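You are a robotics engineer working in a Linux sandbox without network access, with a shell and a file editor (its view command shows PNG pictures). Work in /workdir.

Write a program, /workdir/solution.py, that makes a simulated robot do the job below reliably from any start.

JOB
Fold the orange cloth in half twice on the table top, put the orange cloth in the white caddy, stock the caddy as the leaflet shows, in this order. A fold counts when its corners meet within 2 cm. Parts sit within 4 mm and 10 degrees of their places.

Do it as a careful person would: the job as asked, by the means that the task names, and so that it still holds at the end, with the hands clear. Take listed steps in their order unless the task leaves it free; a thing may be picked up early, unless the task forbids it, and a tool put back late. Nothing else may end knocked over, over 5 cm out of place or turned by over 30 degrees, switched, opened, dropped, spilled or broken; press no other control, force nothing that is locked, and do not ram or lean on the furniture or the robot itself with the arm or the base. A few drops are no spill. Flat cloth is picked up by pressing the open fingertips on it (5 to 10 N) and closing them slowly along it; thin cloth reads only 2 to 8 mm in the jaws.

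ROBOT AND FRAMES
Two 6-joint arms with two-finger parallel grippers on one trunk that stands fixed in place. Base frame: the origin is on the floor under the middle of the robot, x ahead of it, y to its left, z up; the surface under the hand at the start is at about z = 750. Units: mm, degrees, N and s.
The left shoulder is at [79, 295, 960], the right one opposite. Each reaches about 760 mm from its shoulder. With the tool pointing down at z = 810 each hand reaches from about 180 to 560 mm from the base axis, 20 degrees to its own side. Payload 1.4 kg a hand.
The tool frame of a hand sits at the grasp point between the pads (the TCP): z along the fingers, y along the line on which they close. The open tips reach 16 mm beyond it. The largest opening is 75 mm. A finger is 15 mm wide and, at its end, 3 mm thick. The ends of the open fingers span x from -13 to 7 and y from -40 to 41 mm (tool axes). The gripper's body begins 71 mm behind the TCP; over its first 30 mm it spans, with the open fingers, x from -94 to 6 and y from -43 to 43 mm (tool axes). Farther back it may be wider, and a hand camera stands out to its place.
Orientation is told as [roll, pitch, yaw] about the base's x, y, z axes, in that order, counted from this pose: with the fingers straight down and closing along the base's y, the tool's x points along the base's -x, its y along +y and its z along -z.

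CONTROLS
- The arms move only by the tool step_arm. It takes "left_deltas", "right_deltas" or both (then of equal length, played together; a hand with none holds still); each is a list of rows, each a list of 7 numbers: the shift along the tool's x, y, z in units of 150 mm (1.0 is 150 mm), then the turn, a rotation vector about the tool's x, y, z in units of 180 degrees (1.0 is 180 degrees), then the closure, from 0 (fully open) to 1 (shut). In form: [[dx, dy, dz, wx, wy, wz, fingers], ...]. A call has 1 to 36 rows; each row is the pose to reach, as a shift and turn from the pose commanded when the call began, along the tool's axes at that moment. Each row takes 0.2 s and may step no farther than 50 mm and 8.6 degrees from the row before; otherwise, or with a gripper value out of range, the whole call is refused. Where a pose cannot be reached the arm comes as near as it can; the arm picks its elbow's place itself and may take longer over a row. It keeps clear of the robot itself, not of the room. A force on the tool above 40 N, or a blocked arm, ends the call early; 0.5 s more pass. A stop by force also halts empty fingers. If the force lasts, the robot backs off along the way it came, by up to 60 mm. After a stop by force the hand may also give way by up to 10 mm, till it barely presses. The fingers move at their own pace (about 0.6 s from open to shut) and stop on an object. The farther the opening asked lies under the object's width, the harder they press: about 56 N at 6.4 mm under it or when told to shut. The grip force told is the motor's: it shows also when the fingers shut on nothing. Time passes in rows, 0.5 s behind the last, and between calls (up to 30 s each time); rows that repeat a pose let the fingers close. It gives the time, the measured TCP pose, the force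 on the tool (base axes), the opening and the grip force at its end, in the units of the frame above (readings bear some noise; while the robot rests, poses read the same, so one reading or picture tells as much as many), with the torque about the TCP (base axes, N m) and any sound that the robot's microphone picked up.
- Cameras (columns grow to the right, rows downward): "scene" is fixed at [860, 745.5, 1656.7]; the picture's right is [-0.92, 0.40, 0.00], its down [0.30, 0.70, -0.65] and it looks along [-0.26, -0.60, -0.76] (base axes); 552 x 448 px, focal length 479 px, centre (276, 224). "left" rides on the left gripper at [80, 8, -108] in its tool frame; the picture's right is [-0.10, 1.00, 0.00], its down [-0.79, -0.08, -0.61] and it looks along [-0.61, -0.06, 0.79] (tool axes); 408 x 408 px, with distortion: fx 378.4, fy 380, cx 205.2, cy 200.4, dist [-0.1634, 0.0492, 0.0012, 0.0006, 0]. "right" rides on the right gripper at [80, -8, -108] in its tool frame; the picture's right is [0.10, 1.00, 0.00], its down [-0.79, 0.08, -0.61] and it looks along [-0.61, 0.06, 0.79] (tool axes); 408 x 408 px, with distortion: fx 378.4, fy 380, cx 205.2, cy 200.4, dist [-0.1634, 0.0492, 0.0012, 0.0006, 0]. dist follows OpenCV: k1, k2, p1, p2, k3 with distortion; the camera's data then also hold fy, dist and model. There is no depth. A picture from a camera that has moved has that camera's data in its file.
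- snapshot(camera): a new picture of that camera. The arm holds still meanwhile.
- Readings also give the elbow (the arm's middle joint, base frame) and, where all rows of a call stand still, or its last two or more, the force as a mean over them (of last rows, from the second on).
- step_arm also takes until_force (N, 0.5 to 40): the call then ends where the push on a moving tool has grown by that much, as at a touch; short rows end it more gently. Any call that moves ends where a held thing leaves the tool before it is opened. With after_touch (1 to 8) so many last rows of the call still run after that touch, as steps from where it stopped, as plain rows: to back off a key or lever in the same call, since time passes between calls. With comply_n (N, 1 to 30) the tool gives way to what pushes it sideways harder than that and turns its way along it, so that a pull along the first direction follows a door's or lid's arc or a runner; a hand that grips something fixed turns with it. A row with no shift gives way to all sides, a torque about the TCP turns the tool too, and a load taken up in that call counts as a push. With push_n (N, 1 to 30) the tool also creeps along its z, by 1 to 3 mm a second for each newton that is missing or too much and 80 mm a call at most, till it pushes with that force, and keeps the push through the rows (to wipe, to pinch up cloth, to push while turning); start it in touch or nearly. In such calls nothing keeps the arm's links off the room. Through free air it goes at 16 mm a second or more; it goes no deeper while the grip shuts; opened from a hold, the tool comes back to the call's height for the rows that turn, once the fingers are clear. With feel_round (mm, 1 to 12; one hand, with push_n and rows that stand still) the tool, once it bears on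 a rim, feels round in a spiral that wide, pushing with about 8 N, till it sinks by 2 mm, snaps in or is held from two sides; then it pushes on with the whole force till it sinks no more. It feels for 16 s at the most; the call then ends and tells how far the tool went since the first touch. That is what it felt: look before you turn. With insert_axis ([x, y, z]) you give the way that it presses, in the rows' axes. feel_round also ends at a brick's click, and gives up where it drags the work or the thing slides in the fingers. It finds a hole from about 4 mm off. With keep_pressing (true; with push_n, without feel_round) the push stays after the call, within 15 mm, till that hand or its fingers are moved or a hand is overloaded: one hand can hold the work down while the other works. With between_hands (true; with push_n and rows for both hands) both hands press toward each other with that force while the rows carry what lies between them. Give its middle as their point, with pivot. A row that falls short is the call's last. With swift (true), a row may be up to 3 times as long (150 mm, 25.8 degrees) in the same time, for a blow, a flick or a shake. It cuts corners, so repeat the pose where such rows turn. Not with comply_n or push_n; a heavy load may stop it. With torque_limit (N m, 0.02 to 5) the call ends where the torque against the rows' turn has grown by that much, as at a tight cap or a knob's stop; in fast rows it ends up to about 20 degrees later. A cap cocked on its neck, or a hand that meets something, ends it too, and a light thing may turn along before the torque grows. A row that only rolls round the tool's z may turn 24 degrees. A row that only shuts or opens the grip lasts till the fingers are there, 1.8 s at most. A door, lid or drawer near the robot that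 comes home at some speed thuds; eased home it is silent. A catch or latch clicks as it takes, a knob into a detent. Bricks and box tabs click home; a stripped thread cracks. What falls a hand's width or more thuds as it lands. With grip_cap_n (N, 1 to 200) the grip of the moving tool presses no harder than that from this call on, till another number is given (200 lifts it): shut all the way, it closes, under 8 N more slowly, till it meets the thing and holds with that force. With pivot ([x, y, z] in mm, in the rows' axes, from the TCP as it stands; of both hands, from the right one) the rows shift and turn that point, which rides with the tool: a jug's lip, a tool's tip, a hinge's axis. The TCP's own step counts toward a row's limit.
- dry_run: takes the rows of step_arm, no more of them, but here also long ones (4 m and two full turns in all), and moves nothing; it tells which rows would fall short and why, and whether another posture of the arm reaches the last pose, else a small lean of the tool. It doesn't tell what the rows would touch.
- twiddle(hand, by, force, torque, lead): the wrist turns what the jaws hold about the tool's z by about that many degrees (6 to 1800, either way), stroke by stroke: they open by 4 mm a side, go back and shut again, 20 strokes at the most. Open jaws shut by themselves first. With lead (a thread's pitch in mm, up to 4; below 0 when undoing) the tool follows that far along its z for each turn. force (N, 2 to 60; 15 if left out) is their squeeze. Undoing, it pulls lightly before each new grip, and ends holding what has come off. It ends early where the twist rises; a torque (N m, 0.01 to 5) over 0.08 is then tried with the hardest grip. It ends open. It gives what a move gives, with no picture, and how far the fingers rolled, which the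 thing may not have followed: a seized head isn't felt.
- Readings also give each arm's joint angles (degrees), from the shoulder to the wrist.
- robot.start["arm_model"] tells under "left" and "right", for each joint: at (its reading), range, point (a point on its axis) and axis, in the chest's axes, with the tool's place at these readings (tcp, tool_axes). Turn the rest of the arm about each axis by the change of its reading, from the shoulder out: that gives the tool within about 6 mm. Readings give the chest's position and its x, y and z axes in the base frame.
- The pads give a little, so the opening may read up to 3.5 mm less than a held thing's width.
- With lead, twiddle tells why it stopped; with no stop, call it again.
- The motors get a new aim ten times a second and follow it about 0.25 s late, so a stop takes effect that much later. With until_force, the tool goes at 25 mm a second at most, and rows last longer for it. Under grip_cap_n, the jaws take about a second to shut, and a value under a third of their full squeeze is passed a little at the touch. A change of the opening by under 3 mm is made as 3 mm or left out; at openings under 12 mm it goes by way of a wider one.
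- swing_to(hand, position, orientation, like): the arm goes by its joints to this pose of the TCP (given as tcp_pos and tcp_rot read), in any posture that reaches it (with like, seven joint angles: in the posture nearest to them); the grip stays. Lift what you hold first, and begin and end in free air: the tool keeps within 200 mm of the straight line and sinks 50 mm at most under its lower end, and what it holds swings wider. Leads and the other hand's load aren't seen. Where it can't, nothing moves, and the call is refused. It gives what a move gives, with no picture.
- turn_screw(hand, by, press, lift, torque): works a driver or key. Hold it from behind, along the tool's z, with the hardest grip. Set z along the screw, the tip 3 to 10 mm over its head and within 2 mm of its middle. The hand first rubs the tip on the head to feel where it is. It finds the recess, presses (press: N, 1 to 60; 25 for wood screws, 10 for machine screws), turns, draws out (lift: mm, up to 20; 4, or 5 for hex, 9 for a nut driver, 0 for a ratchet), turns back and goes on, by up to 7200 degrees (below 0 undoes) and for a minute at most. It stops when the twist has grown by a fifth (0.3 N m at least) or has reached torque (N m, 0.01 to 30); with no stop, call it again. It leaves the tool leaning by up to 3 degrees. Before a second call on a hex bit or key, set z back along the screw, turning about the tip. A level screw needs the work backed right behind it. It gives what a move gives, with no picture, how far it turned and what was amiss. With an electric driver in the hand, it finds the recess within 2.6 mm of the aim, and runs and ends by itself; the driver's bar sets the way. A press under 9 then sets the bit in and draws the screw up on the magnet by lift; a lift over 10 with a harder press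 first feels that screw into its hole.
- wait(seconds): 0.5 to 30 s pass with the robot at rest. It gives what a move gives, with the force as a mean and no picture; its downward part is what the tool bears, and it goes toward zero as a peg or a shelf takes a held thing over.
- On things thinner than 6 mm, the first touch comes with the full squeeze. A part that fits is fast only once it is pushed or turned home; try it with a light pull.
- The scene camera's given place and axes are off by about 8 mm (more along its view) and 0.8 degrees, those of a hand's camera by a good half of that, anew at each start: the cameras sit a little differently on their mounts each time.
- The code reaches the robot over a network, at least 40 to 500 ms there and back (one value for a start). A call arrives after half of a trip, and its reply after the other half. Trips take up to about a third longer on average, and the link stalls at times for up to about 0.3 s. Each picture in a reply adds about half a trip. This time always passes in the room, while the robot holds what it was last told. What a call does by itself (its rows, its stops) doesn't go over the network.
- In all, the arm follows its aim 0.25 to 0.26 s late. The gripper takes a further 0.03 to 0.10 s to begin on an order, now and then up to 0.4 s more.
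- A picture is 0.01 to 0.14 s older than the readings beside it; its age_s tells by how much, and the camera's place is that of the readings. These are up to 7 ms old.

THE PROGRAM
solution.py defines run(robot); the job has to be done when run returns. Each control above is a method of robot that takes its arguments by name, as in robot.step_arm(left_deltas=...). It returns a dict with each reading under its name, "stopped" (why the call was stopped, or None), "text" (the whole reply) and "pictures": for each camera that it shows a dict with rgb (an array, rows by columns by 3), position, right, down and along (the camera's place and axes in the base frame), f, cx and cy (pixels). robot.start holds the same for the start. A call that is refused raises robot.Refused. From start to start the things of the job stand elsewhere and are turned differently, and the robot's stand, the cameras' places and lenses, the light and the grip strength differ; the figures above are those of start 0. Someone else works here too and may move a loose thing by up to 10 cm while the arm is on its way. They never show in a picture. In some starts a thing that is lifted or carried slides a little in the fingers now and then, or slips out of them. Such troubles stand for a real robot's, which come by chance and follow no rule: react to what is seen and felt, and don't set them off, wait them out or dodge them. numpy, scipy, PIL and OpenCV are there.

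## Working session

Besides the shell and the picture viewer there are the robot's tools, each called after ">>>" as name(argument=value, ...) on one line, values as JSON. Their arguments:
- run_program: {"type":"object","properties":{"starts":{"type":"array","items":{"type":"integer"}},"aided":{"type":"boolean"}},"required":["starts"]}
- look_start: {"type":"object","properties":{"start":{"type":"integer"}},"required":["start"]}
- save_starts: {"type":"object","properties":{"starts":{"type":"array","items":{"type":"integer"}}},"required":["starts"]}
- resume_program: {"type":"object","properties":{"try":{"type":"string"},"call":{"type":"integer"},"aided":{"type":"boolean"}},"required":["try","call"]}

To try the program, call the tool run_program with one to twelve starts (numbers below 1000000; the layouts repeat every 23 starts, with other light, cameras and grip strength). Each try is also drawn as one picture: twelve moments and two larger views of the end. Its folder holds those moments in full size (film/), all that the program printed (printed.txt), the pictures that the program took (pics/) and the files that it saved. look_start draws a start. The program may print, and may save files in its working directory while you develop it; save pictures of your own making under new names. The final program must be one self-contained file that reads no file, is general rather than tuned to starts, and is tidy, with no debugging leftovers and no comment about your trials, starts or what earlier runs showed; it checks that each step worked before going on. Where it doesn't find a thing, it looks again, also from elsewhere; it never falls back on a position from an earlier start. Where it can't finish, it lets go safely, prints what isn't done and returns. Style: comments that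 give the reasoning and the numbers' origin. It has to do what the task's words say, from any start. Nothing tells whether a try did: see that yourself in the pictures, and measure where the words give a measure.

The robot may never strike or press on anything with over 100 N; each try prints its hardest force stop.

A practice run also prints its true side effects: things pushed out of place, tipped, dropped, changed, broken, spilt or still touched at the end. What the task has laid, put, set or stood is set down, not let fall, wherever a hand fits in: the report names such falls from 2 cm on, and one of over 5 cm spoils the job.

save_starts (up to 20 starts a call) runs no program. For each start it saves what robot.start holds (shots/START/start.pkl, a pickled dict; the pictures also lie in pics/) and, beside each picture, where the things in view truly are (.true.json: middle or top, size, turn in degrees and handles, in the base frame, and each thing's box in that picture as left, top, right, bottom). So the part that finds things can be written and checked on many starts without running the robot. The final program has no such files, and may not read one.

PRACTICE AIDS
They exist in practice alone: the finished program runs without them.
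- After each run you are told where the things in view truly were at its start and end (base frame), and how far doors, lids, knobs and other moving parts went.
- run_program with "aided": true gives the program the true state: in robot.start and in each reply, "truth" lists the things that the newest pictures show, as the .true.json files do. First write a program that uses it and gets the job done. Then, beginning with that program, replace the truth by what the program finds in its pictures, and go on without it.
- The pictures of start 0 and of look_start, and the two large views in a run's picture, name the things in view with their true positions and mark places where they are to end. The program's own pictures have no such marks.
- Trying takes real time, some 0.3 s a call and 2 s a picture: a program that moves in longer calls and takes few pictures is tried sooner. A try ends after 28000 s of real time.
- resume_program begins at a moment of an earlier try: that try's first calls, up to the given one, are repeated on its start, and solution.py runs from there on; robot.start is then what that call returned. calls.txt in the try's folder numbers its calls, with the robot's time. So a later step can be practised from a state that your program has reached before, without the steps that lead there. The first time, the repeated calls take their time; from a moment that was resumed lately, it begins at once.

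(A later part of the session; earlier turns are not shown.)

```bash
cd /workdir; ls; wc -l src/*.py; cat src/70_cloth.py
```

```text
an1.py
an10.py
an11.py
an2.py
an3.py
an4.py
an5.py
an6.py
an7.py
an8.py
an9.py
exp
fake.py
lay.py
mk.sh
mont.py
old
pics
runs
shots
show.py
solution.py
src
start0
t_caddy.py
t_survey.py
tab.py
tl.sh
tmp
zoom.py
   172 src/10_geometry.py
   216 src/20_arm.py
   175 src/25_shape.py
   150 src/30_view.py
   132 src/40_caddy.py
   258 src/50_survey.py
   244 src/60_parts.py
   395 src/65_kit.py
   389 src/70_cloth.py
   235 src/80_stock.py
  2366 total


# ------------------------------------------------------------------ seeing the cloth

CLOTH, LAYER = 246.0, 6.0    # its side and its thickness
LEFT, RIGHT, NEAR, FAR = -1, 1, -1, 1


def cloth_rim(view, room, top):
    """The outline of a cloth that is `top` high: points (x, y) in the room's frame, and their outward normals."""
    mask = cv2.morphologyEx(orange(view) * view.clear, cv2.MORPH_OPEN, np.ones((3, 3)))
    mask = cv2.morphologyEx(mask, cv2.MORPH_CLOSE, np.ones((5, 5))).astype(np.uint8)
    contours = cv2.findContours(mask, cv2.RETR_EXTERNAL, cv2.CHAIN_APPROX_NONE)[0]
    rim = [np.zeros((0, 4))]

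    def outward(points):
        return unit(np.roll(points, -5, 0) - np.roll(points, 5, 0)) @ vec((0, 1), (-1, 0))

    for contour in contours:
        if cv2.contourArea(contour) > max(300, 0.2 * max(map(cv2.contourArea, contours))):
            spots = contour[:, 0] + 0.5 * outward(contour[:, 0].astype(float))
            # The camera sees the foot of an edge that faces it, and the top of one that faces away.
            foot, brink = [room.local(view.on_level(spots, TABLE_Z + z))[:, :2] for z in (2, top - 2)]
            normals = -outward(foot)
            facing = (normals * (room.local(view.pose[0])[:2] - foot)).sum(1) > 0
            rim.append(np.c_[np.where(facing[:, None], foot, brink), normals][view.shows(spots + 4 * outward(spots))])
    return np.hsplit(np.vstack(rim), 2)


def cloth_corner(rim, side, end=NEAR):
    """Where a side's edge and the near or far edge of an outline meet, or None."""
    points, normals = rim
    if len(points) < 30:
        return None
    tip = points[(points @ (side, end)).argmax()]
    lines = []
    for out in ((0, end), (side, 0)):
        on = points[(normals @ out > 0.8) & (abs(norm(points - tip) - 29) < 25)]
        if len(on) < 10 or norm(np.ptp(on, axis=0)) < 14:
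            return None
        lines.append(cv2.fitLine(on.astype(np.float32), cv2.DIST_HUBER, 0.7, 0.01, 0.001).reshape(2, 2))
    (a, on_a), (b, on_b) = lines
    if abs(a @ b) > 0.6:
        return None
    corner = on_a + a * np.linalg.solve(np.c_[a, -b], on_b - on_a)[0]
    return corner.astype(float) if norm(corner - tip) < 20 else None


# ------------------------------------------------------------------ folding the cloth

# Pinched up from the flat, the cloth comes with a pleat of any depth, too uncertain for corners that are to
# meet. So it is slid a little over the table's edge and taken by its faces. A finger needs 13 mm of it;
# from 20 mm on, it droops.
OVERHANG = 16.0
INSET = 22.0    # mm from a corner to the fingers that hold it
PRESS = 4.0     # N on the cloth, to slide it
CLOTH_LEFT = CADDY_HALF + 17    # where its left edge is to be: beside the caddy, far from the parts


class Cloth:
    """Both folds bring the corners to the table's near edge, where a hand can take them again.
    A hand's `jaws` are (slant, lean, camera): see `axes`."""

    def __init__(self, kit):
        self.kit, self.survey, self.room = kit, kit.survey, kit.room
        self.hands = {LEFT: self.survey.arms["left"], RIGHT: self.survey.arms["right"]}
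        self.layers = 1
        self.corners = vec((CLOTH_LEFT, 0), (CLOTH_LEFT + CLOTH, 0))    # the near ones, left and right
        self.hooks = {}    # by arm: the side of the corner that it holds, and that corner from its fingertips

    @property
    def top(self):
        return self.layers * LAYER

    def corner(self, side):
        return self.corners[(side + 1) // 2]

    def tip(self, arm):
        return self.room.local(fingertips(arm))

    def rim(self, view):
        other = self.room.other(self.survey.arms[view.side])
        return cloth_rim(view.without(np.vstack([self.kit.balls(), body(other, other.pose, other.gap)])), self.room, self.top)

    def measure(self, depth=60):
        """Looks for the two near corners. Returns the outline seen, which is to reach `depth` mm in."""
        width = CLOTH / (2 if self.layers == 4 else 1)
        aims, found, views = self.corners, {}, []
        for attempt in range(6):
            points = self.room.at(*(aims[:, None] + grid((-20, 20), (-10, depth))).reshape(-1, 2).T)
            arms = sorted(self.kit.arms, key=lambda arm: norm(points.mean(0) - TURRET[arm.side]))
            self.room.park(arms[1])
            views.append(self.survey.look(arms[0], points, 130 + 0.85 * width + 40 * attempt, earlier=views))
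            self.survey.see_edge(views[-1])
            rim = self.rim(views[-1])
            seen = {side: cloth_corner(rim, side) for side in (LEFT, RIGHT)}
            found.update({side: corner for side, corner in seen.items() if corner is not None})
            if len(found) == 2 and abs(norm(found[RIGHT] - found[LEFT]) - width) < 25 + 10 * attempt:
                self.corners = vec(found[LEFT], found[RIGHT])
                return rim
            # Look again where the cloth was seen, or farther along.
            aims = vec(*np.percentile(rim[0], (3, 97), axis=0)) if len(rim[0]) else aims + (150 * (-1) ** attempt, 50)
            aims[:, 1] = aims[:, 1].min()
        raise Trouble("the cloth's corners were not found")

    def choose(self, options):
        """For one arm or both: of many ways, given by arm as (poses by way and moment, gap, costs), those that
        suit best together. Returns the total cost and their numbers by arm."""
        best, balls, costs = {}, [], []
        for arm, (poses, gap, cost) in options.items():
            rooms = joint_room(arm.joints(poses))
            cost = cost + (np.maximum(20 - rooms, 0) ** 2).sum(-1).mean(-1) / 200 + (np.maximum(6 - rooms, 0) ** 2).sum((1, 2))
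            tried = np.argsort(cost)[:120]
            cost[tried] += self.room.strain(arm, chosen(poses, tried), gap, (self.room.other(arm).side,)).sum(1) / 3
            best[arm] = tried[np.argsort(cost[tried])[:25]]
            balls.append(body(arm, chosen(poses, best[arm]), gap)[..., len(FINGER_BALLS):, :])
            costs.append(cost[best[arm]])
        total = costs[0]
        if len(options) == 2:
            total = costs[0][:, None] + costs[1] + [(crowding(one, balls[1]) ** 2).sum((1, 2)) / 3 for one in balls[0]]
        return total.min(), {arm: best[arm][i] for arm, i in zip(best, np.unravel_index(total.argmin(), total.shape))}

    def approach(self, poses, openings):
        if len(poses) == 1:
            self.room.park(self.room.other(next(iter(poses))))
        for number, arm in enumerate(sorted(poses, key=lambda arm: apart(arm.pose, poses[arm])[0])):
            self.room.travel(arm, poses[arm], opening=openings[arm], ask=number == 0)

    def drag(self, starts, ends):
        """Presses shut fingertips on the cloth at one or two places, and slides these to their ends."""
        turns = grid(range(-60, 61, 30), range(-10, 31, 10), range(-105, 106, 15))

        def option(arm, i):
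            points = self.room.at(*vec(starts[i], starts[i], ends[i]).T, self.top + vec(35, -4, -4))
            axes = tool(arm.bearing(points[1]) + turns[:, 0], turns[:, 1], turns[:, 2])
            return placed(points, axes[:, None]), 0, (turns[:, 1] / 25) ** 2 + (turns[:, 0] / 100) ** 2

        teams = [self.kit.arms] if len(starts) == 2 else [[arm] for arm in self.kit.arms]
        teams = [{arm: option(arm, i) for i, arm in enumerate(team)} for team in teams]
        (_, numbers), team = min(((self.choose(team), team) for team in teams), key=lambda pair: pair[0][0])
        hovers, presses = [{arm: chosen(team[arm][0], (numbers[arm], moment)) for arm in team} for moment in (0, 1)]
        self.approach(hovers, dict.fromkeys(team, 0))
        glide({arm: [shifted(pose, 12 * Z), pose, arm.leaning(pose, FINGERTIPS, -PRESS * Z)]
               for arm, pose in presses.items()}, 45, free=False)
        shifts = {arm: self.room.at(*end) - self.room.at(*start) for arm, start, end in zip(team, starts, ends)}
        goals = {arm: fingertips(arm) + shift for arm, shift in shifts.items()}
        # The soft arm lags by 10 to 20 mm. It is led on bit by bit, as too much overhang cannot be undone.
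        glide({arm: [arm.leaning(placed(goals[arm], presses[arm][1]), FINGERTIPS, PRESS * (0.4 * unit(shift) - Z))]
               for arm, shift in shifts.items()}, 45, free=False)
        for _ in range(5):
            rests = {arm: at_height(goals[arm] - fingertips(arm), 0) for arm in team}
            if max(abs(rest @ self.room.frame[1][:, 1]) for rest in rests.values()) < 1.8:
                break
            glide({arm: [shifted(arm.pose, 0.85 * rest)] for arm, rest in rests.items()}, 30, free=False, onward=True)
        glide({arm: [arm.leaning(arm.pose, FINGERTIPS, -PRESS * Z)] for arm in team}, 60, free=False)
        glide({arm: [shifted(arm.pose, 10 * Z), shifted(arm.pose, 60 * Z)] for arm in team}, 70)

    def bring(self, ys, slacks):
        """Slides the cloth until its near corners are at these y, give or take the slacks."""
        for attempt in range(6):
            self.measure()
            along = unit(self.corners[1] - self.corners[0])
            width = norm(self.corners[1] - self.corners[0])
            if self.layers == 4:    # one hand is all that fits; it serves the corner with the least slack
                shares = vec(0.75 - 0.5 * np.argmax(slacks))
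                goals = self.corners + (0, (ys - self.corners[:, 1])[np.argmin(slacks)])
            else:
                shares = vec(0.17, 0.83)
                goals = np.c_[CLOTH_LEFT + vec(0, width), ys]
            off = abs(goals - self.corners)
            if (off[:, 1] < np.add(slacks, 0.5 * attempt)).all() and off[:, 0].mean() < 15 + 5 * attempt:
                return
            starts, ends = [corners[0] + np.outer(shares, corners[1] - corners[0]) for corners in (self.corners, goals)]
            inward = np.maximum(16 - np.minimum(starts, ends)[:, 1:], 25)    # the fingers stay over the table
            self.drag(starts + inward * (-along[1], along[0]), ends + inward * (0, 1))
        raise Trouble("the cloth could not be slid to the table's edge")

    def axes(self, jaws):
        """Tool axes with one finger above the other: they point into the table, `slant` degrees from the
        vertical, and `lean` to the right along their pads. The `camera` is on that side of them."""
        slant, lean, camera = np.moveaxis(np.asarray(jaws, float), -1, 0)
        return self.room.frame[1] @ about(X, slant) @ about(-Y, lean) @ about(Z, 90 + 90 * camera) @ FINGERS_DOWN

    def jaw_pose(self, points, gaps, jaws):
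        """The poses that bring the lower fingertip to points in the room's frame."""
        axes = self.axes(jaws)
        anchors = FINGERTIPS + (np.asarray(jaws)[..., 2] * gaps / 2)[..., None] * Y
        return placed(carried(self.room.frame, points), axes, anchors)

    def scoop_way(self, x, slant):
        """Rows (x, y, z, gap) for the lower fingertip: from above, down past the overhang, in under it and up.
        The upper one stays off the cloth to the last, or it would rake more of it in."""
        rise, clear = np.sin(np.radians(slant))[..., None], self.top + 8
        low = -np.minimum(22, FULL_GAP * rise - clear + 2)
        ys = vec(-OVERHANG - 16, -OVERHANG - 16, -OVERHANG - 16, -11, -9, -4, -2)
        zs = np.where(np.isin(np.arange(7), (2, 3)), low, vec(60, 15, 0, 0, -8, 1, 4))
        gaps = np.clip((clear - np.where(np.arange(7) < 2, low, zs)) / rise, 12, FULL_GAP)
        return np.stack(np.broadcast_arrays(x, ys, zs, gaps), -1)

    def scooping(self, x, cameras=(LEFT, RIGHT)):
        """All jaws worth trying for a scoop at x, their poses on its way, and how ill they suit it."""
        jaws = grid(range(25, 51, 5), range(-30, 31, 10), cameras)
        jaws = jaws[FULL_GAP * np.sin(np.radians(jaws[:, 0])) > self.top + 18]
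        way = self.scoop_way(x, jaws[:, 0])[:, [0, 2, 3, 6]]
        return jaws, self.jaw_pose(way[..., :3], way[..., 3], jaws[:, None]), ((jaws[:, 0] - 42) / 15) ** 2

    def trace(self, ways, jaws, speed, free=True):
        """Takes each lower fingertip through its rows (x, y, z, gap), the fingers in step with the arm."""
        spans = np.max([np.maximum(norm(np.diff(way[:, :3], axis=0)), abs(np.diff(way[:, 3])) / 3) for way in ways.values()], 0)
        marks = np.r_[0, np.cumsum(np.ceil(spans / (0.2 * speed)))]
        where = np.r_[1:marks[-1] + 1, marks[-1]]
        paths, openings = {}, {}
        for arm, way in ways.items():
            rows = np.stack([np.interp(where, marks, column) for column in way.T], 1)
            paths[arm] = list(zip(*self.jaw_pose(rows[:, :3], rows[:, 3], jaws[arm])))
            openings[arm] = np.interp(where - 1, marks, way[:, 3])    # the arm follows a row later than they do
        return drive(paths, free, openings=openings)

    def scoop(self, takes):
        """Takes corners by their faces; `takes` gives (side, jaws) by arm. Returns whether all are held."""
        jaws = {arm: one for arm, (_, one) in takes.items()}

        def ways():
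            return {arm: self.scoop_way(self.corner(side)[0] - side * INSET, one[0]) for arm, (side, one) in takes.items()}

        self.approach({arm: self.jaw_pose(way[0, :3], way[0, 3], jaws[arm]) for arm, way in ways().items()},
                      {arm: way[0, 3] for arm, way in ways().items()})
        for arm, (side, _) in takes.items():
            view = self.survey.picture(arm)
            self.survey.see_edge(view, 8, 1)
            corner = cloth_corner(self.rim(view), side)
            if corner is not None:
                if abs(corner[1] + OVERHANG) > 8 or abs(corner - self.corner(side))[0] > 25:
                    return False    # it has been moved
                self.corner(side)[:] = corner
        stopped = (self.trace({arm: way[:3] for arm, way in ways().items()}, jaws, 80)
                   or self.trace({arm: way[2:] for arm, way in ways().items()}, jaws, 35))
        if not stopped:
            self.trace({arm: np.vstack([way[-1], way[-1] * (1, 1, 1, 0) + (0, 0, 2, 0)]) for arm, way in ways().items()},
                       jaws, 30, free=False)
            grip({arm: [0, 0] for arm in takes}, grip_cap_n=200)
        # Squeezed, a layer reads about 3 mm. Much more is a turned corner or the table.
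        if not stopped and all(0.3 < arm.gap / self.top < 0.5 + 3 / self.top for arm in takes):
            for arm, (side, _) in takes.items():
                self.hooks[arm] = side, self.corner(side) - self.tip(arm)[:2]
                arm.load = vec((*FINGERTIPS, 3))
            return True
        self.trace({arm: np.vstack([np.r_[self.tip(arm), arm.gap], way[-1:0:-1]]) for arm, way in ways().items()}, jaws, 50)
        return False

    def carry(self, wishes, speed):
        """Takes the holding hands' fingertips through (point, axes) by arm, leaning them where they must."""
        like, ways = {arm: arm.pose for arm in self.hooks}, {arm: [] for arm in self.hooks}
        for wish in wishes:
            like = self.room.contrive({arm: (self.room.at(*point), axes) for arm, (point, axes) in wish.items()}, 4, like)
            for arm, pose in like.items():
                ways[arm].append(pose)
        stopped = glide(ways, speed)
        if stopped or min(arm.gap for arm in ways) < 1:
            raise Trouble(f"the cloth could not be carried: {stopped or 'it slipped out'}")

    def corner_below(self, arm, side, jaws):
        """The lying corner under a hand that holds the cloth, which hides all beyond its lower finger."""
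        view = self.survey.picture(arm)
        self.survey.see_edge(view, 8, 1)
        a, b = view.project(carried(arm.pose, vec((0, 16 * jaws[2], 200), (0, 16 * jaws[2], -20))))
        beside = (np.dstack(np.meshgrid(*map(np.arange, view.size))) - a) @ vec(b[1] - a[1], a[0] - b[0]) * jaws[2] > 0
        view.clear = view.clear * beside
        return cloth_corner(self.rim(view), side)

    def let_go(self, jaws):
        """Draws the lower fingers out from under the laid corners; wide open, the upper ones stay off them."""
        ways = {arm: np.r_[self.tip(arm), 0] + vec((0, 0, 0, arm.gap), (0, -4, 1, 24), (0, -16, 2, 55), (0, -45, 8, 55), (0, -55, 50, 55))
                for arm in self.hooks}
        for arm in self.hooks:
            arm.load = NO_LOAD
        self.hooks = {}
        self.trace(ways, jaws, 45, free=False)

    def lay(self, targets, jaws):
        """Lays the held corners on the lying ones, given as (side, expected place) by arm, and lets go."""
        def above(shift, z):
            # A hook that is let go falls 6 mm farther out than it is long.
            return {arm: ((*(place + vec(side * -abs(self.hooks[arm][1][0]), 6 - self.hooks[arm][1][1]) + shift), self.top + z),
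                          self.axes(jaws[arm])) for arm, (side, place) in targets.items()}

        for shift in (25, 55):
            self.carry([above((0, shift), 46)], 70)
            seen = {arm: self.corner_below(arm, side, jaws[arm]) for arm, (side, _) in targets.items()}
            seen = {arm: place for arm, place in seen.items() if place is not None and norm(place - targets[arm][1]) < 45}
            targets.update({arm: (targets[arm][0], place) for arm, place in seen.items()})
            if len(seen) == len(targets):
                break
        self.carry([above((0, 5), 20), above((0, 0), 4)], 45)
        self.let_go(jaws)
        self.layers *= 2
        for side, place in targets.values():
            self.corner(side)[:] = place

    def first_fold(self):
        """The far corners are out of the hands' reach. So the cloth is lifted by its near ones and trailed
        onto the table, its far corners ending at the edge; then the held ones are brought back onto them."""
        for _ in range(4):
            self.bring((-OVERHANG, -OVERHANG), (3, 3))
            options, choices = {}, {}
            for side, arm in self.hands.items():
                choices[arm], poses, costs = self.scooping(self.corner(side)[0] - side * INSET)
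                options[arm] = poses, 60, costs + ((choices[arm][:, 1] + 15 * side) / 40) ** 2 + 0.5 * (choices[arm][:, 2] != side)
            numbers = self.choose(options)[1]
            if self.scoop({arm: (side, choices[arm][numbers[arm]]) for side, arm in self.hands.items()}):
                break
        else:
            raise Trouble("the cloth's corners could not be taken")
        jaws = {arm: np.r_[27, choices[arm][number, 1:]] for arm, number in numbers.items()}
        xs = {arm: self.tip(arm)[0] - side for side, arm in self.hands.items()}

        def through(places, speed):
            self.carry([{arm: ((xs[arm], y, z), self.axes(jaws[arm])) for arm in xs} for y, z in places], speed)

        through([(-12, 45)], 60)
        # Hung clear of the table, it comes up over the edge taut and straight. With the hands 85 mm high
        # it trails 175 mm behind them.
        through([(-45, 235), (-45, 110)], 110)
        through([(30, 100), (178, 85)], 90)
        through([(120, 95), (78, 82)], 80)
        self.lay({arm: (side, vec(self.corner(side)[0], 3)) for side, arm in self.hands.items()}, jaws)

    def rolling(self, side):
        """The ways to turn the end at this side over onto the other: the jaws that take it, those that lay it,
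        the poses between, and how ill they suit it. The camera passes under the hand, off the table."""
        jaws, scoops, costs = self.scooping(self.corner(side)[0] - side * INSET, (-side,))
        skew = heading(self.corners[1] - self.corners[0])
        laying = np.c_[np.full(len(jaws), 27), -jaws[:, 1] - 2 * skew, -jaws[:, 2]]
        shares = np.linspace(0, 1, 9)
        lift = np.sin(np.pi * shares)
        start, end = np.r_[self.corner(side) + (-side * INSET, OVERHANG), self.top], np.r_[self.corner(-side) + (side * INSET, 40), 40]
        points = start + np.outer(0.5 - 0.5 * np.cos(np.pi * shares), end - start) + np.outer(lift, (0, 5, 80))
        between = jaws[:, None] + shares[:, None] * (laying - jaws)[:, None] * (1, 1, 0)
        between[..., 0] += (75 - between[..., 0]) * lift
        axes = self.axes(between) @ about(Z, -side * 180 * shares)
        return jaws, laying, (points, axes), scoops, costs + (jaws[:, 1] / 25) ** 2

    def second_fold(self):
        """One hand takes an end by its two corners and turns it over onto the other end."""
        def plan(side):
            jaws, laying, (points, axes), scoops, costs = self.rolling(side)
            ends = self.jaw_pose(at_height(points[-1] - 20 * Y, self.top + 4), 4, laying[:, None])
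            poses = tuple(np.concatenate(pair, 1) for pair in zip(scoops, ends))
            cost, numbers = min((self.choose({arm: (poses, 55, costs)}) for arm in self.kit.arms), key=lambda pair: pair[0])
            (arm, number), = numbers.items()
            return cost, side, arm, jaws[number], laying[number], list(zip(points, axes[number]))

        side = min(map(plan, (LEFT, RIGHT)), key=lambda plan: plan[0] + (plan[1] == RIGHT))[1]
        for _ in range(4):
            self.bring((-OVERHANG, -3)[::-side], (3, 9)[::-side])
            _, _, arm, jaws, laying, way = plan(side)
            if self.scoop({arm: (side, jaws)}):
                break
        else:
            raise Trouble("the folded cloth's end could not be taken")
        self.carry([{arm: wish} for wish in way[1:]], 75)
        self.lay({arm: (-side, self.corner(-side).copy())}, {arm: laying})
        self.corner(side)[:] = self.corner(-side) + (side * CLOTH / 2, 0)
        self.open_side = -side

    def put_in(self):
        """Takes the folded cloth by its four corners and lays it in the caddy's tray."""
        side = self.open_side
        # It is to lie clear of the walls; the hand needs 45 mm behind its fingertips.
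        place = self.room.local(carried(self.survey.caddy, vec(30 + side * (CLOTH / 4 - INSET), TRAY_BACK + 48, TRAY_FLOOR + 9)))
        for _ in range(4):
            self.bring((-OVERHANG, -OVERHANG), (30, 3)[::side])
            jaws, scoops, costs = self.scooping(self.corner(side)[0] - side * INSET)
            laying = np.c_[np.full(len(jaws), 45), jaws[:, 1:]]
            ends = self.jaw_pose(place + vec((0, 0, 0), (0, 40, 70)), 20, laying[:, None])
            poses = tuple(np.concatenate(pair, 1) for pair in zip(scoops, ends))
            (arm, number), = min((self.choose({arm: (poses, 40, costs + (jaws[:, 1] / 40) ** 2)}) for arm in self.kit.arms),
                                 key=lambda pair: pair[0])[1].items()
            if self.scoop({arm: (side, jaws[number])}):
                break
        else:
            raise Trouble("the folded cloth could not be taken")
        x, axes = self.tip(arm)[0], self.axes(laying[number])
        self.carry([{arm: (point, self.axes(jaws[number]))} for point in ((x, 0, 35), (x, 10, 135))], 70)
        self.carry([{arm: (place + (0, 45, 122), axes)}], 110)
        self.carry([{arm: (place + shift, axes)} for shift in ((0, 42, 80), (0, 26, 38), (0, 0, 0))], 55)
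        arm.load, self.hooks = NO_LOAD, {}
        way = np.r_[self.tip(arm), 0] + vec((0, 0, 0, arm.gap), (0, -5, -2, 40), (0, -18, 4, 55), (0, -26, 22, 55), (0, -35, 80, 55))
        self.trace({arm: way}, {arm: laying[number]}, 40, free=False)
```

```bash
cd /workdir; cat exp/f1.py; cat exp/hooks.py; cat exp/dbg.py exp/tail.py; cat mk.sh; cat tmp/lg.py tmp/pp.py
```

```text
def run(robot):
    S=Survey(robot); S.begin(); K=Kit(S); K.begin(); log('## parts',*[P(p) for p in K.parts]); print('found',round(NOW['t']),end=' ')
    for p in sorted(K.parts,key=lambda p:loc(p.pose[0])[0]):
        if not p.upright and not p.slim and loc(p.pose[0])[0]<500: attempt(K,p,K.stand_up); print('up',round(NOW['t']),end=' ')
    C=Cloth(K); C.first_fold(); C.measure(140); print('F1',gaps(2),round(NOW['t']),end=' ')
    C.second_fold(); C.measure(140); print('F2',gaps(6),round(NOW['t']),end=' ')
    C.put_in(); S.look(C.hands[LEFT],S.caddy_corners(),300); log('STATE in',TS()); print('in',gaps(6),round(NOW['t']))
TN=dict(zip(OUTLINES,('sealed blue spray','small refill bottle','small water bottle','orange funnel','neck brush')))
def P(part): return None if part.pose is None else (loc(part.pose[0]),part.pose[1][:,2].round(2))
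def hook(cls,name,show):
    f=getattr(cls,name)
    def g(s,*a,**k):
        t=time.process_time(); r=f(s,*a,**k); log('##',name,*show(s,r,*a),f'{time.process_time()-t:.1f}s'); return r
    setattr(cls,name,g)
def tl(l): return round(np.degrees(np.arctan2(-l[1][2,0],-l[1][2,2])))
hook(Kit,'check',lambda s,r,p,v,pose,*a:(p.name,round(r[1],2),loc(r[0][0]),r[0][0]-pose[0],p.level))
hook(Kit,'plan',lambda s,r,p,*a:(p.name,r and (r[0].side,tl(r[1]),r[1][0].round(),loc(r[2][0]))))
hook(Kit,'in_hand',lambda s,r,v,*a:(r,s.hold[0],round(heading(s.hold[1][::-2,2]),1),loc(s.held[0])))
hook(Stocking,'sight_seat',lambda s,r,p,*a:(None if r is None else (r-s.seat(p),loc(r)),))
hook(Stocking,'sits',lambda s,r,p,v,*a:(p.name,r))
hook(Stocking,'wall_grip',lambda s,r,*a:(r[0].side,r[1][0],tl(r[1])))
hook(Stocking,'locate',lambda s,r,*a:(s.spot(),))
def true_frame():
    if 'F' not in NOW:
        c=next(c for c in (find(t,'white caddy','top') for t in [NOW['robot'].start.get('truth')]+[e['truth'] for e in LOG]) if c)
        f=flat_pose(vec(*c['top'][:2],c['yaw'])); NOW['F']=carried(f,-170*Y),f[1]
    return NOW['F']
def TC(truth=None):
    c=find(truth or NOW['truth'],'orange cloth')
    if c is None: return None
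    F=true_frame(); C=(vec(*c['own_corners'])-F[0])@F[1]
    if 'idx' not in NOW: NOW['idx']=[int((C[:,:2]@d).argmax()) for d in((-1,-1),(1,-1),(1,1),(-1,1))]
    return C[NOW['idx']]
def TS():
    if not NOW['robot'].start.get('truth'): return ''
    C=TC(); return '' if C is None else 'T '+' '.join(','.join(str(round(x)) for x in c) for c in C)
def state(tag,arm=None):
    if not NOW['robot'].start.get('truth'): return
    if arm: NOW['S'].picture(arm)
    else: scene()
    log('STATE',tag,len(LOG)-1,TS())
def gaps(n):
    C=TC(); return None if C is None else [round(norm((C[i]-C[j])[:2])) for i,j in((0,3),(1,2),(0,1),(2,3),(0,2),(1,3))[:n]]
hook(Cloth,'measure',lambda s,r,*a:(s.corners.ravel(),TS()))
hook(Cloth,'corner_below',lambda s,r,*a:(r,TS()))
hook(Cloth,'choose',lambda s,r,*a:(round(r[0],1),))
hook(Cloth,'drag',lambda s,r,*a:(a[0].ravel(),a[1].ravel()))
_cc=cloth_corner
def cloth_corner(*a):
    r=_cc(*a); log('corner',a[1:],r); return r
_scoop=Cloth.scoop
def scoop(s,takes):
    r=_scoop(s,takes); log('## scoop',r,[(a.side[0],t[0],t[1],a.gap,s.tip(a),s.hooks.get(a,(0,0))[1]) for a,t in takes.items()]); print('s',*[a.gap for a in takes],end=' ')
    for a in takes: state('scooped',a)
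    return r
Cloth.scoop=scoop
_lg=Cloth.let_go
def let_go(s,jaws):
    for a in jaws: state('laid '+str(s.tip(a)),a)
    _lg(s,jaws); state('free',next(iter(jaws)))
Cloth.let_go=let_go
def attempt(K,part,f):
    for k in range(4):
        try: return f(part)
        except Cramped as e: log('CRAMPED',e); print('[cramped]',end=' '); K.make_room(part)
        except Trouble as e: log('TROUBLE',traceback.format_exc()); print(f'[{e}]',end=' '); K.after_trouble()
    raise Trouble('gave up')


# ---- development only
import pickle, os, time, traceback
np.set_printoptions(suppress=True,precision=1,linewidth=220)
LOG=[]; NOW={}; _F=open('log.txt','w')
START=int(os.getcwd().split('start')[-1]) if 'start' in os.getcwd() else int(os.environ.get('K',0))
def log(*a): print(f"{NOW.get('t',0):6.1f} c{NOW.get('n',0)}",*a,file=_F,flush=True)
def extra(r): return ' '.join(l for l in r['text'].split('\n') if not l.startswith(('left_','right_','chest','time_s','stopped','truth','left joints','right joints')))[:200]
class Spy:
    def __init__(s,r): s.r=r; s.start=r.start; s.Refused=r.Refused; NOW['robot']=s; NOW['truth']=r.start.get('truth')
    def __getattr__(s,n):
        def f(**k):
            o=getattr(s.r,n)(**k); NOW['t']=o.get('time_s',NOW.get('t',0)); NOW['n']=NOW.get('n',0)+1; NOW['reply']=o
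            if n=='snapshot': NOW['truth']=o.get('truth')
            return o
        return f
def loc(p): 
    r=NOW['S'].room
    return p if r.frame is None else r.local(p)
_drive=drive
def drive(paths,free=True,**o):
    s=_drive(paths,free,**o)
    for a,p in paths.items():
        log('  go',a.side[0],len(p),loc(fingertips(a)),'e',a.pose[0]-p[-1][0],turn_of(a.pose[1]@p[-1][1].T),'F',a.force,'gap',a.gap,s or '',extra(NOW['reply']) if s else '')
    return s
_grip=grip
def grip(o,**k):
    s=_grip(o,**k); log('  grip',[(a.side[0],round(r[-1],1),a.gap) for a,r in o.items()],k or '',s or ''); return s
_init=Survey.__init__
def init(s,*a): NOW['S']=s; _init(s,*a)
Survey.__init__=init
_picture=Survey.picture
def picture(s,arm):
    v=_picture(s,arm); LOG.append(dict(view=v,truth=NOW['truth'],t=NOW.get('t'),x=s.x.copy(),mounts=dict(s.mounts),frame=s.room.frame,tool=arm.pose,tag=traceback.extract_stack()[-3].name)); v.n=len(LOG)-1
    log('PIC',len(LOG)-1,arm.side,LOG[-1]['tag']); return v
Survey.picture=picture
def scene():
    v=View(NOW['robot'].snapshot(camera='scene')['pictures']['scene']); v.side='scene'
    LOG.append(dict(view=v,truth=NOW['truth'],t=NOW.get('t'),frame=NOW['S'].room.frame,tag='scene')); return len(LOG)-1
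def traced(cls,name,show=lambda r:r):
    f=getattr(cls,name)
    def g(*a,**k):
        t=time.process_time(); r=f(*a,**k); log(name,show(r),f'{time.process_time()-t:.2f}s'); return r
    setattr(cls,name,g)
traced(Survey,'see_caddy'); traced(Survey,'see_edge'); traced(Room,'route',lambda r:(len(r[0]),round(r[1],1))); traced(Survey,'vantage',lambda r:r is not None)
def find(truth,name,key='centre'):
    return next((t for t in truth or () if t['name']==name and key in t),None)
def save():
    out=[dict(e,view={k:x for k,x in vars(e['view']).items() if k not in('tone','clear')}) for e in LOG]
    S=NOW.get('S')
    pickle.dump(dict(pics=out,start=NOW['robot'].start.get('truth'),x=S and S.x,cov=S and S.cov,mounts=S and S.mounts,frame=S and S.room.frame),open('log.pkl','wb'))


_run=run
def run(robot):
    try: _run(Spy(robot))
    except Exception as e:
        log(traceback.format_exc()); print('CRASH',repr(e)[:200])
    finally: save()
#!/bin/bash
# mk.sh [exp/file.py] : tmp/sol.py = all modules + debug helpers (+ experiment); tmp/lib.py = modules alone
cat src/*.py > tmp/lib.py
cat src/*.py exp/dbg.py exp/hooks.py $@ exp/tail.py > tmp/sol.py
import sys,pickle,glob,os,time; sys.path.insert(0,'/workdir/tmp'); sys.path.insert(0,'/workdir')
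from lib import *
from mont import mont
np.set_printoptions(suppress=True,precision=1,linewidth=220)
def load(d):
    D=pickle.load(open((d if '/' in d else '/workdir/runs/'+d)+'/log.pkl','rb'))
    for e in D['pics']:
        v=View.__new__(View); vars(v).update(e['view']); v.tone=np.sqrt(v.rgb.astype(np.float32)+4); v.clear=np.ones(v.rgb.shape[:2],np.float32)
        if v.side!='scene':
            v.first=v.pose; hide_hand(v,D['mounts'][v.side],v.gap)
        e['view']=v
    return D
def final(D,v):
    v.pose=compose(flawed(v.side,v.q,D['x'][:18] if v.side=='left' else D['x'][18:36]),D['mounts'][v.side]); return v
def bgr(v): return v.rgb[:,:,::-1].copy()
def find(truth,name,key='centre'): return next((t for t in truth or () if t['name']==name and key in t),None)
def dots(im,sp,c=(0,255,0),k=1):
    for p in np.reshape(sp,(-1,2)): cv2.circle(im,(int((p[0]+.5)*k),int((p[1]+.5)*k)),0 if k==1 else 1,c,-1)
    return im
from t2 import *
TN=dict(zip(OUTLINES,('sealed blue spray','small refill bottle','small water bottle','orange funnel','neck brush')))
def est(D,k,p):
    return carried(flat_pose(D['x'][-3:]),(vec(*p)-flat_pose(CAD[k%23])[0])@flat_pose(CAD[k%23])[1])
def runs(pat):
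    for d in sorted(glob.glob(f'/workdir/runs/{pat}')):
        D=load(d); k=int(d.split('start')[1])
        if D['frame'] is None: continue
        D['T']={}
        for e in D['pics']:
            if e['view'].side!='scene': final(D,e['view'])
            for n,m in TN.items():
                t=find(e['truth'],m)
                if t: D['T'][n]=t
        yield k,D
def mid(p,pose): return carried(pose,p.length/2*Z)
def draw(im,v,p,pose,c=(0,255,0),k=1): return dots(im,v.project(carried(pose,p.edges((v.pose[0]-pose[0])@pose[1])[0])),c,k)
```

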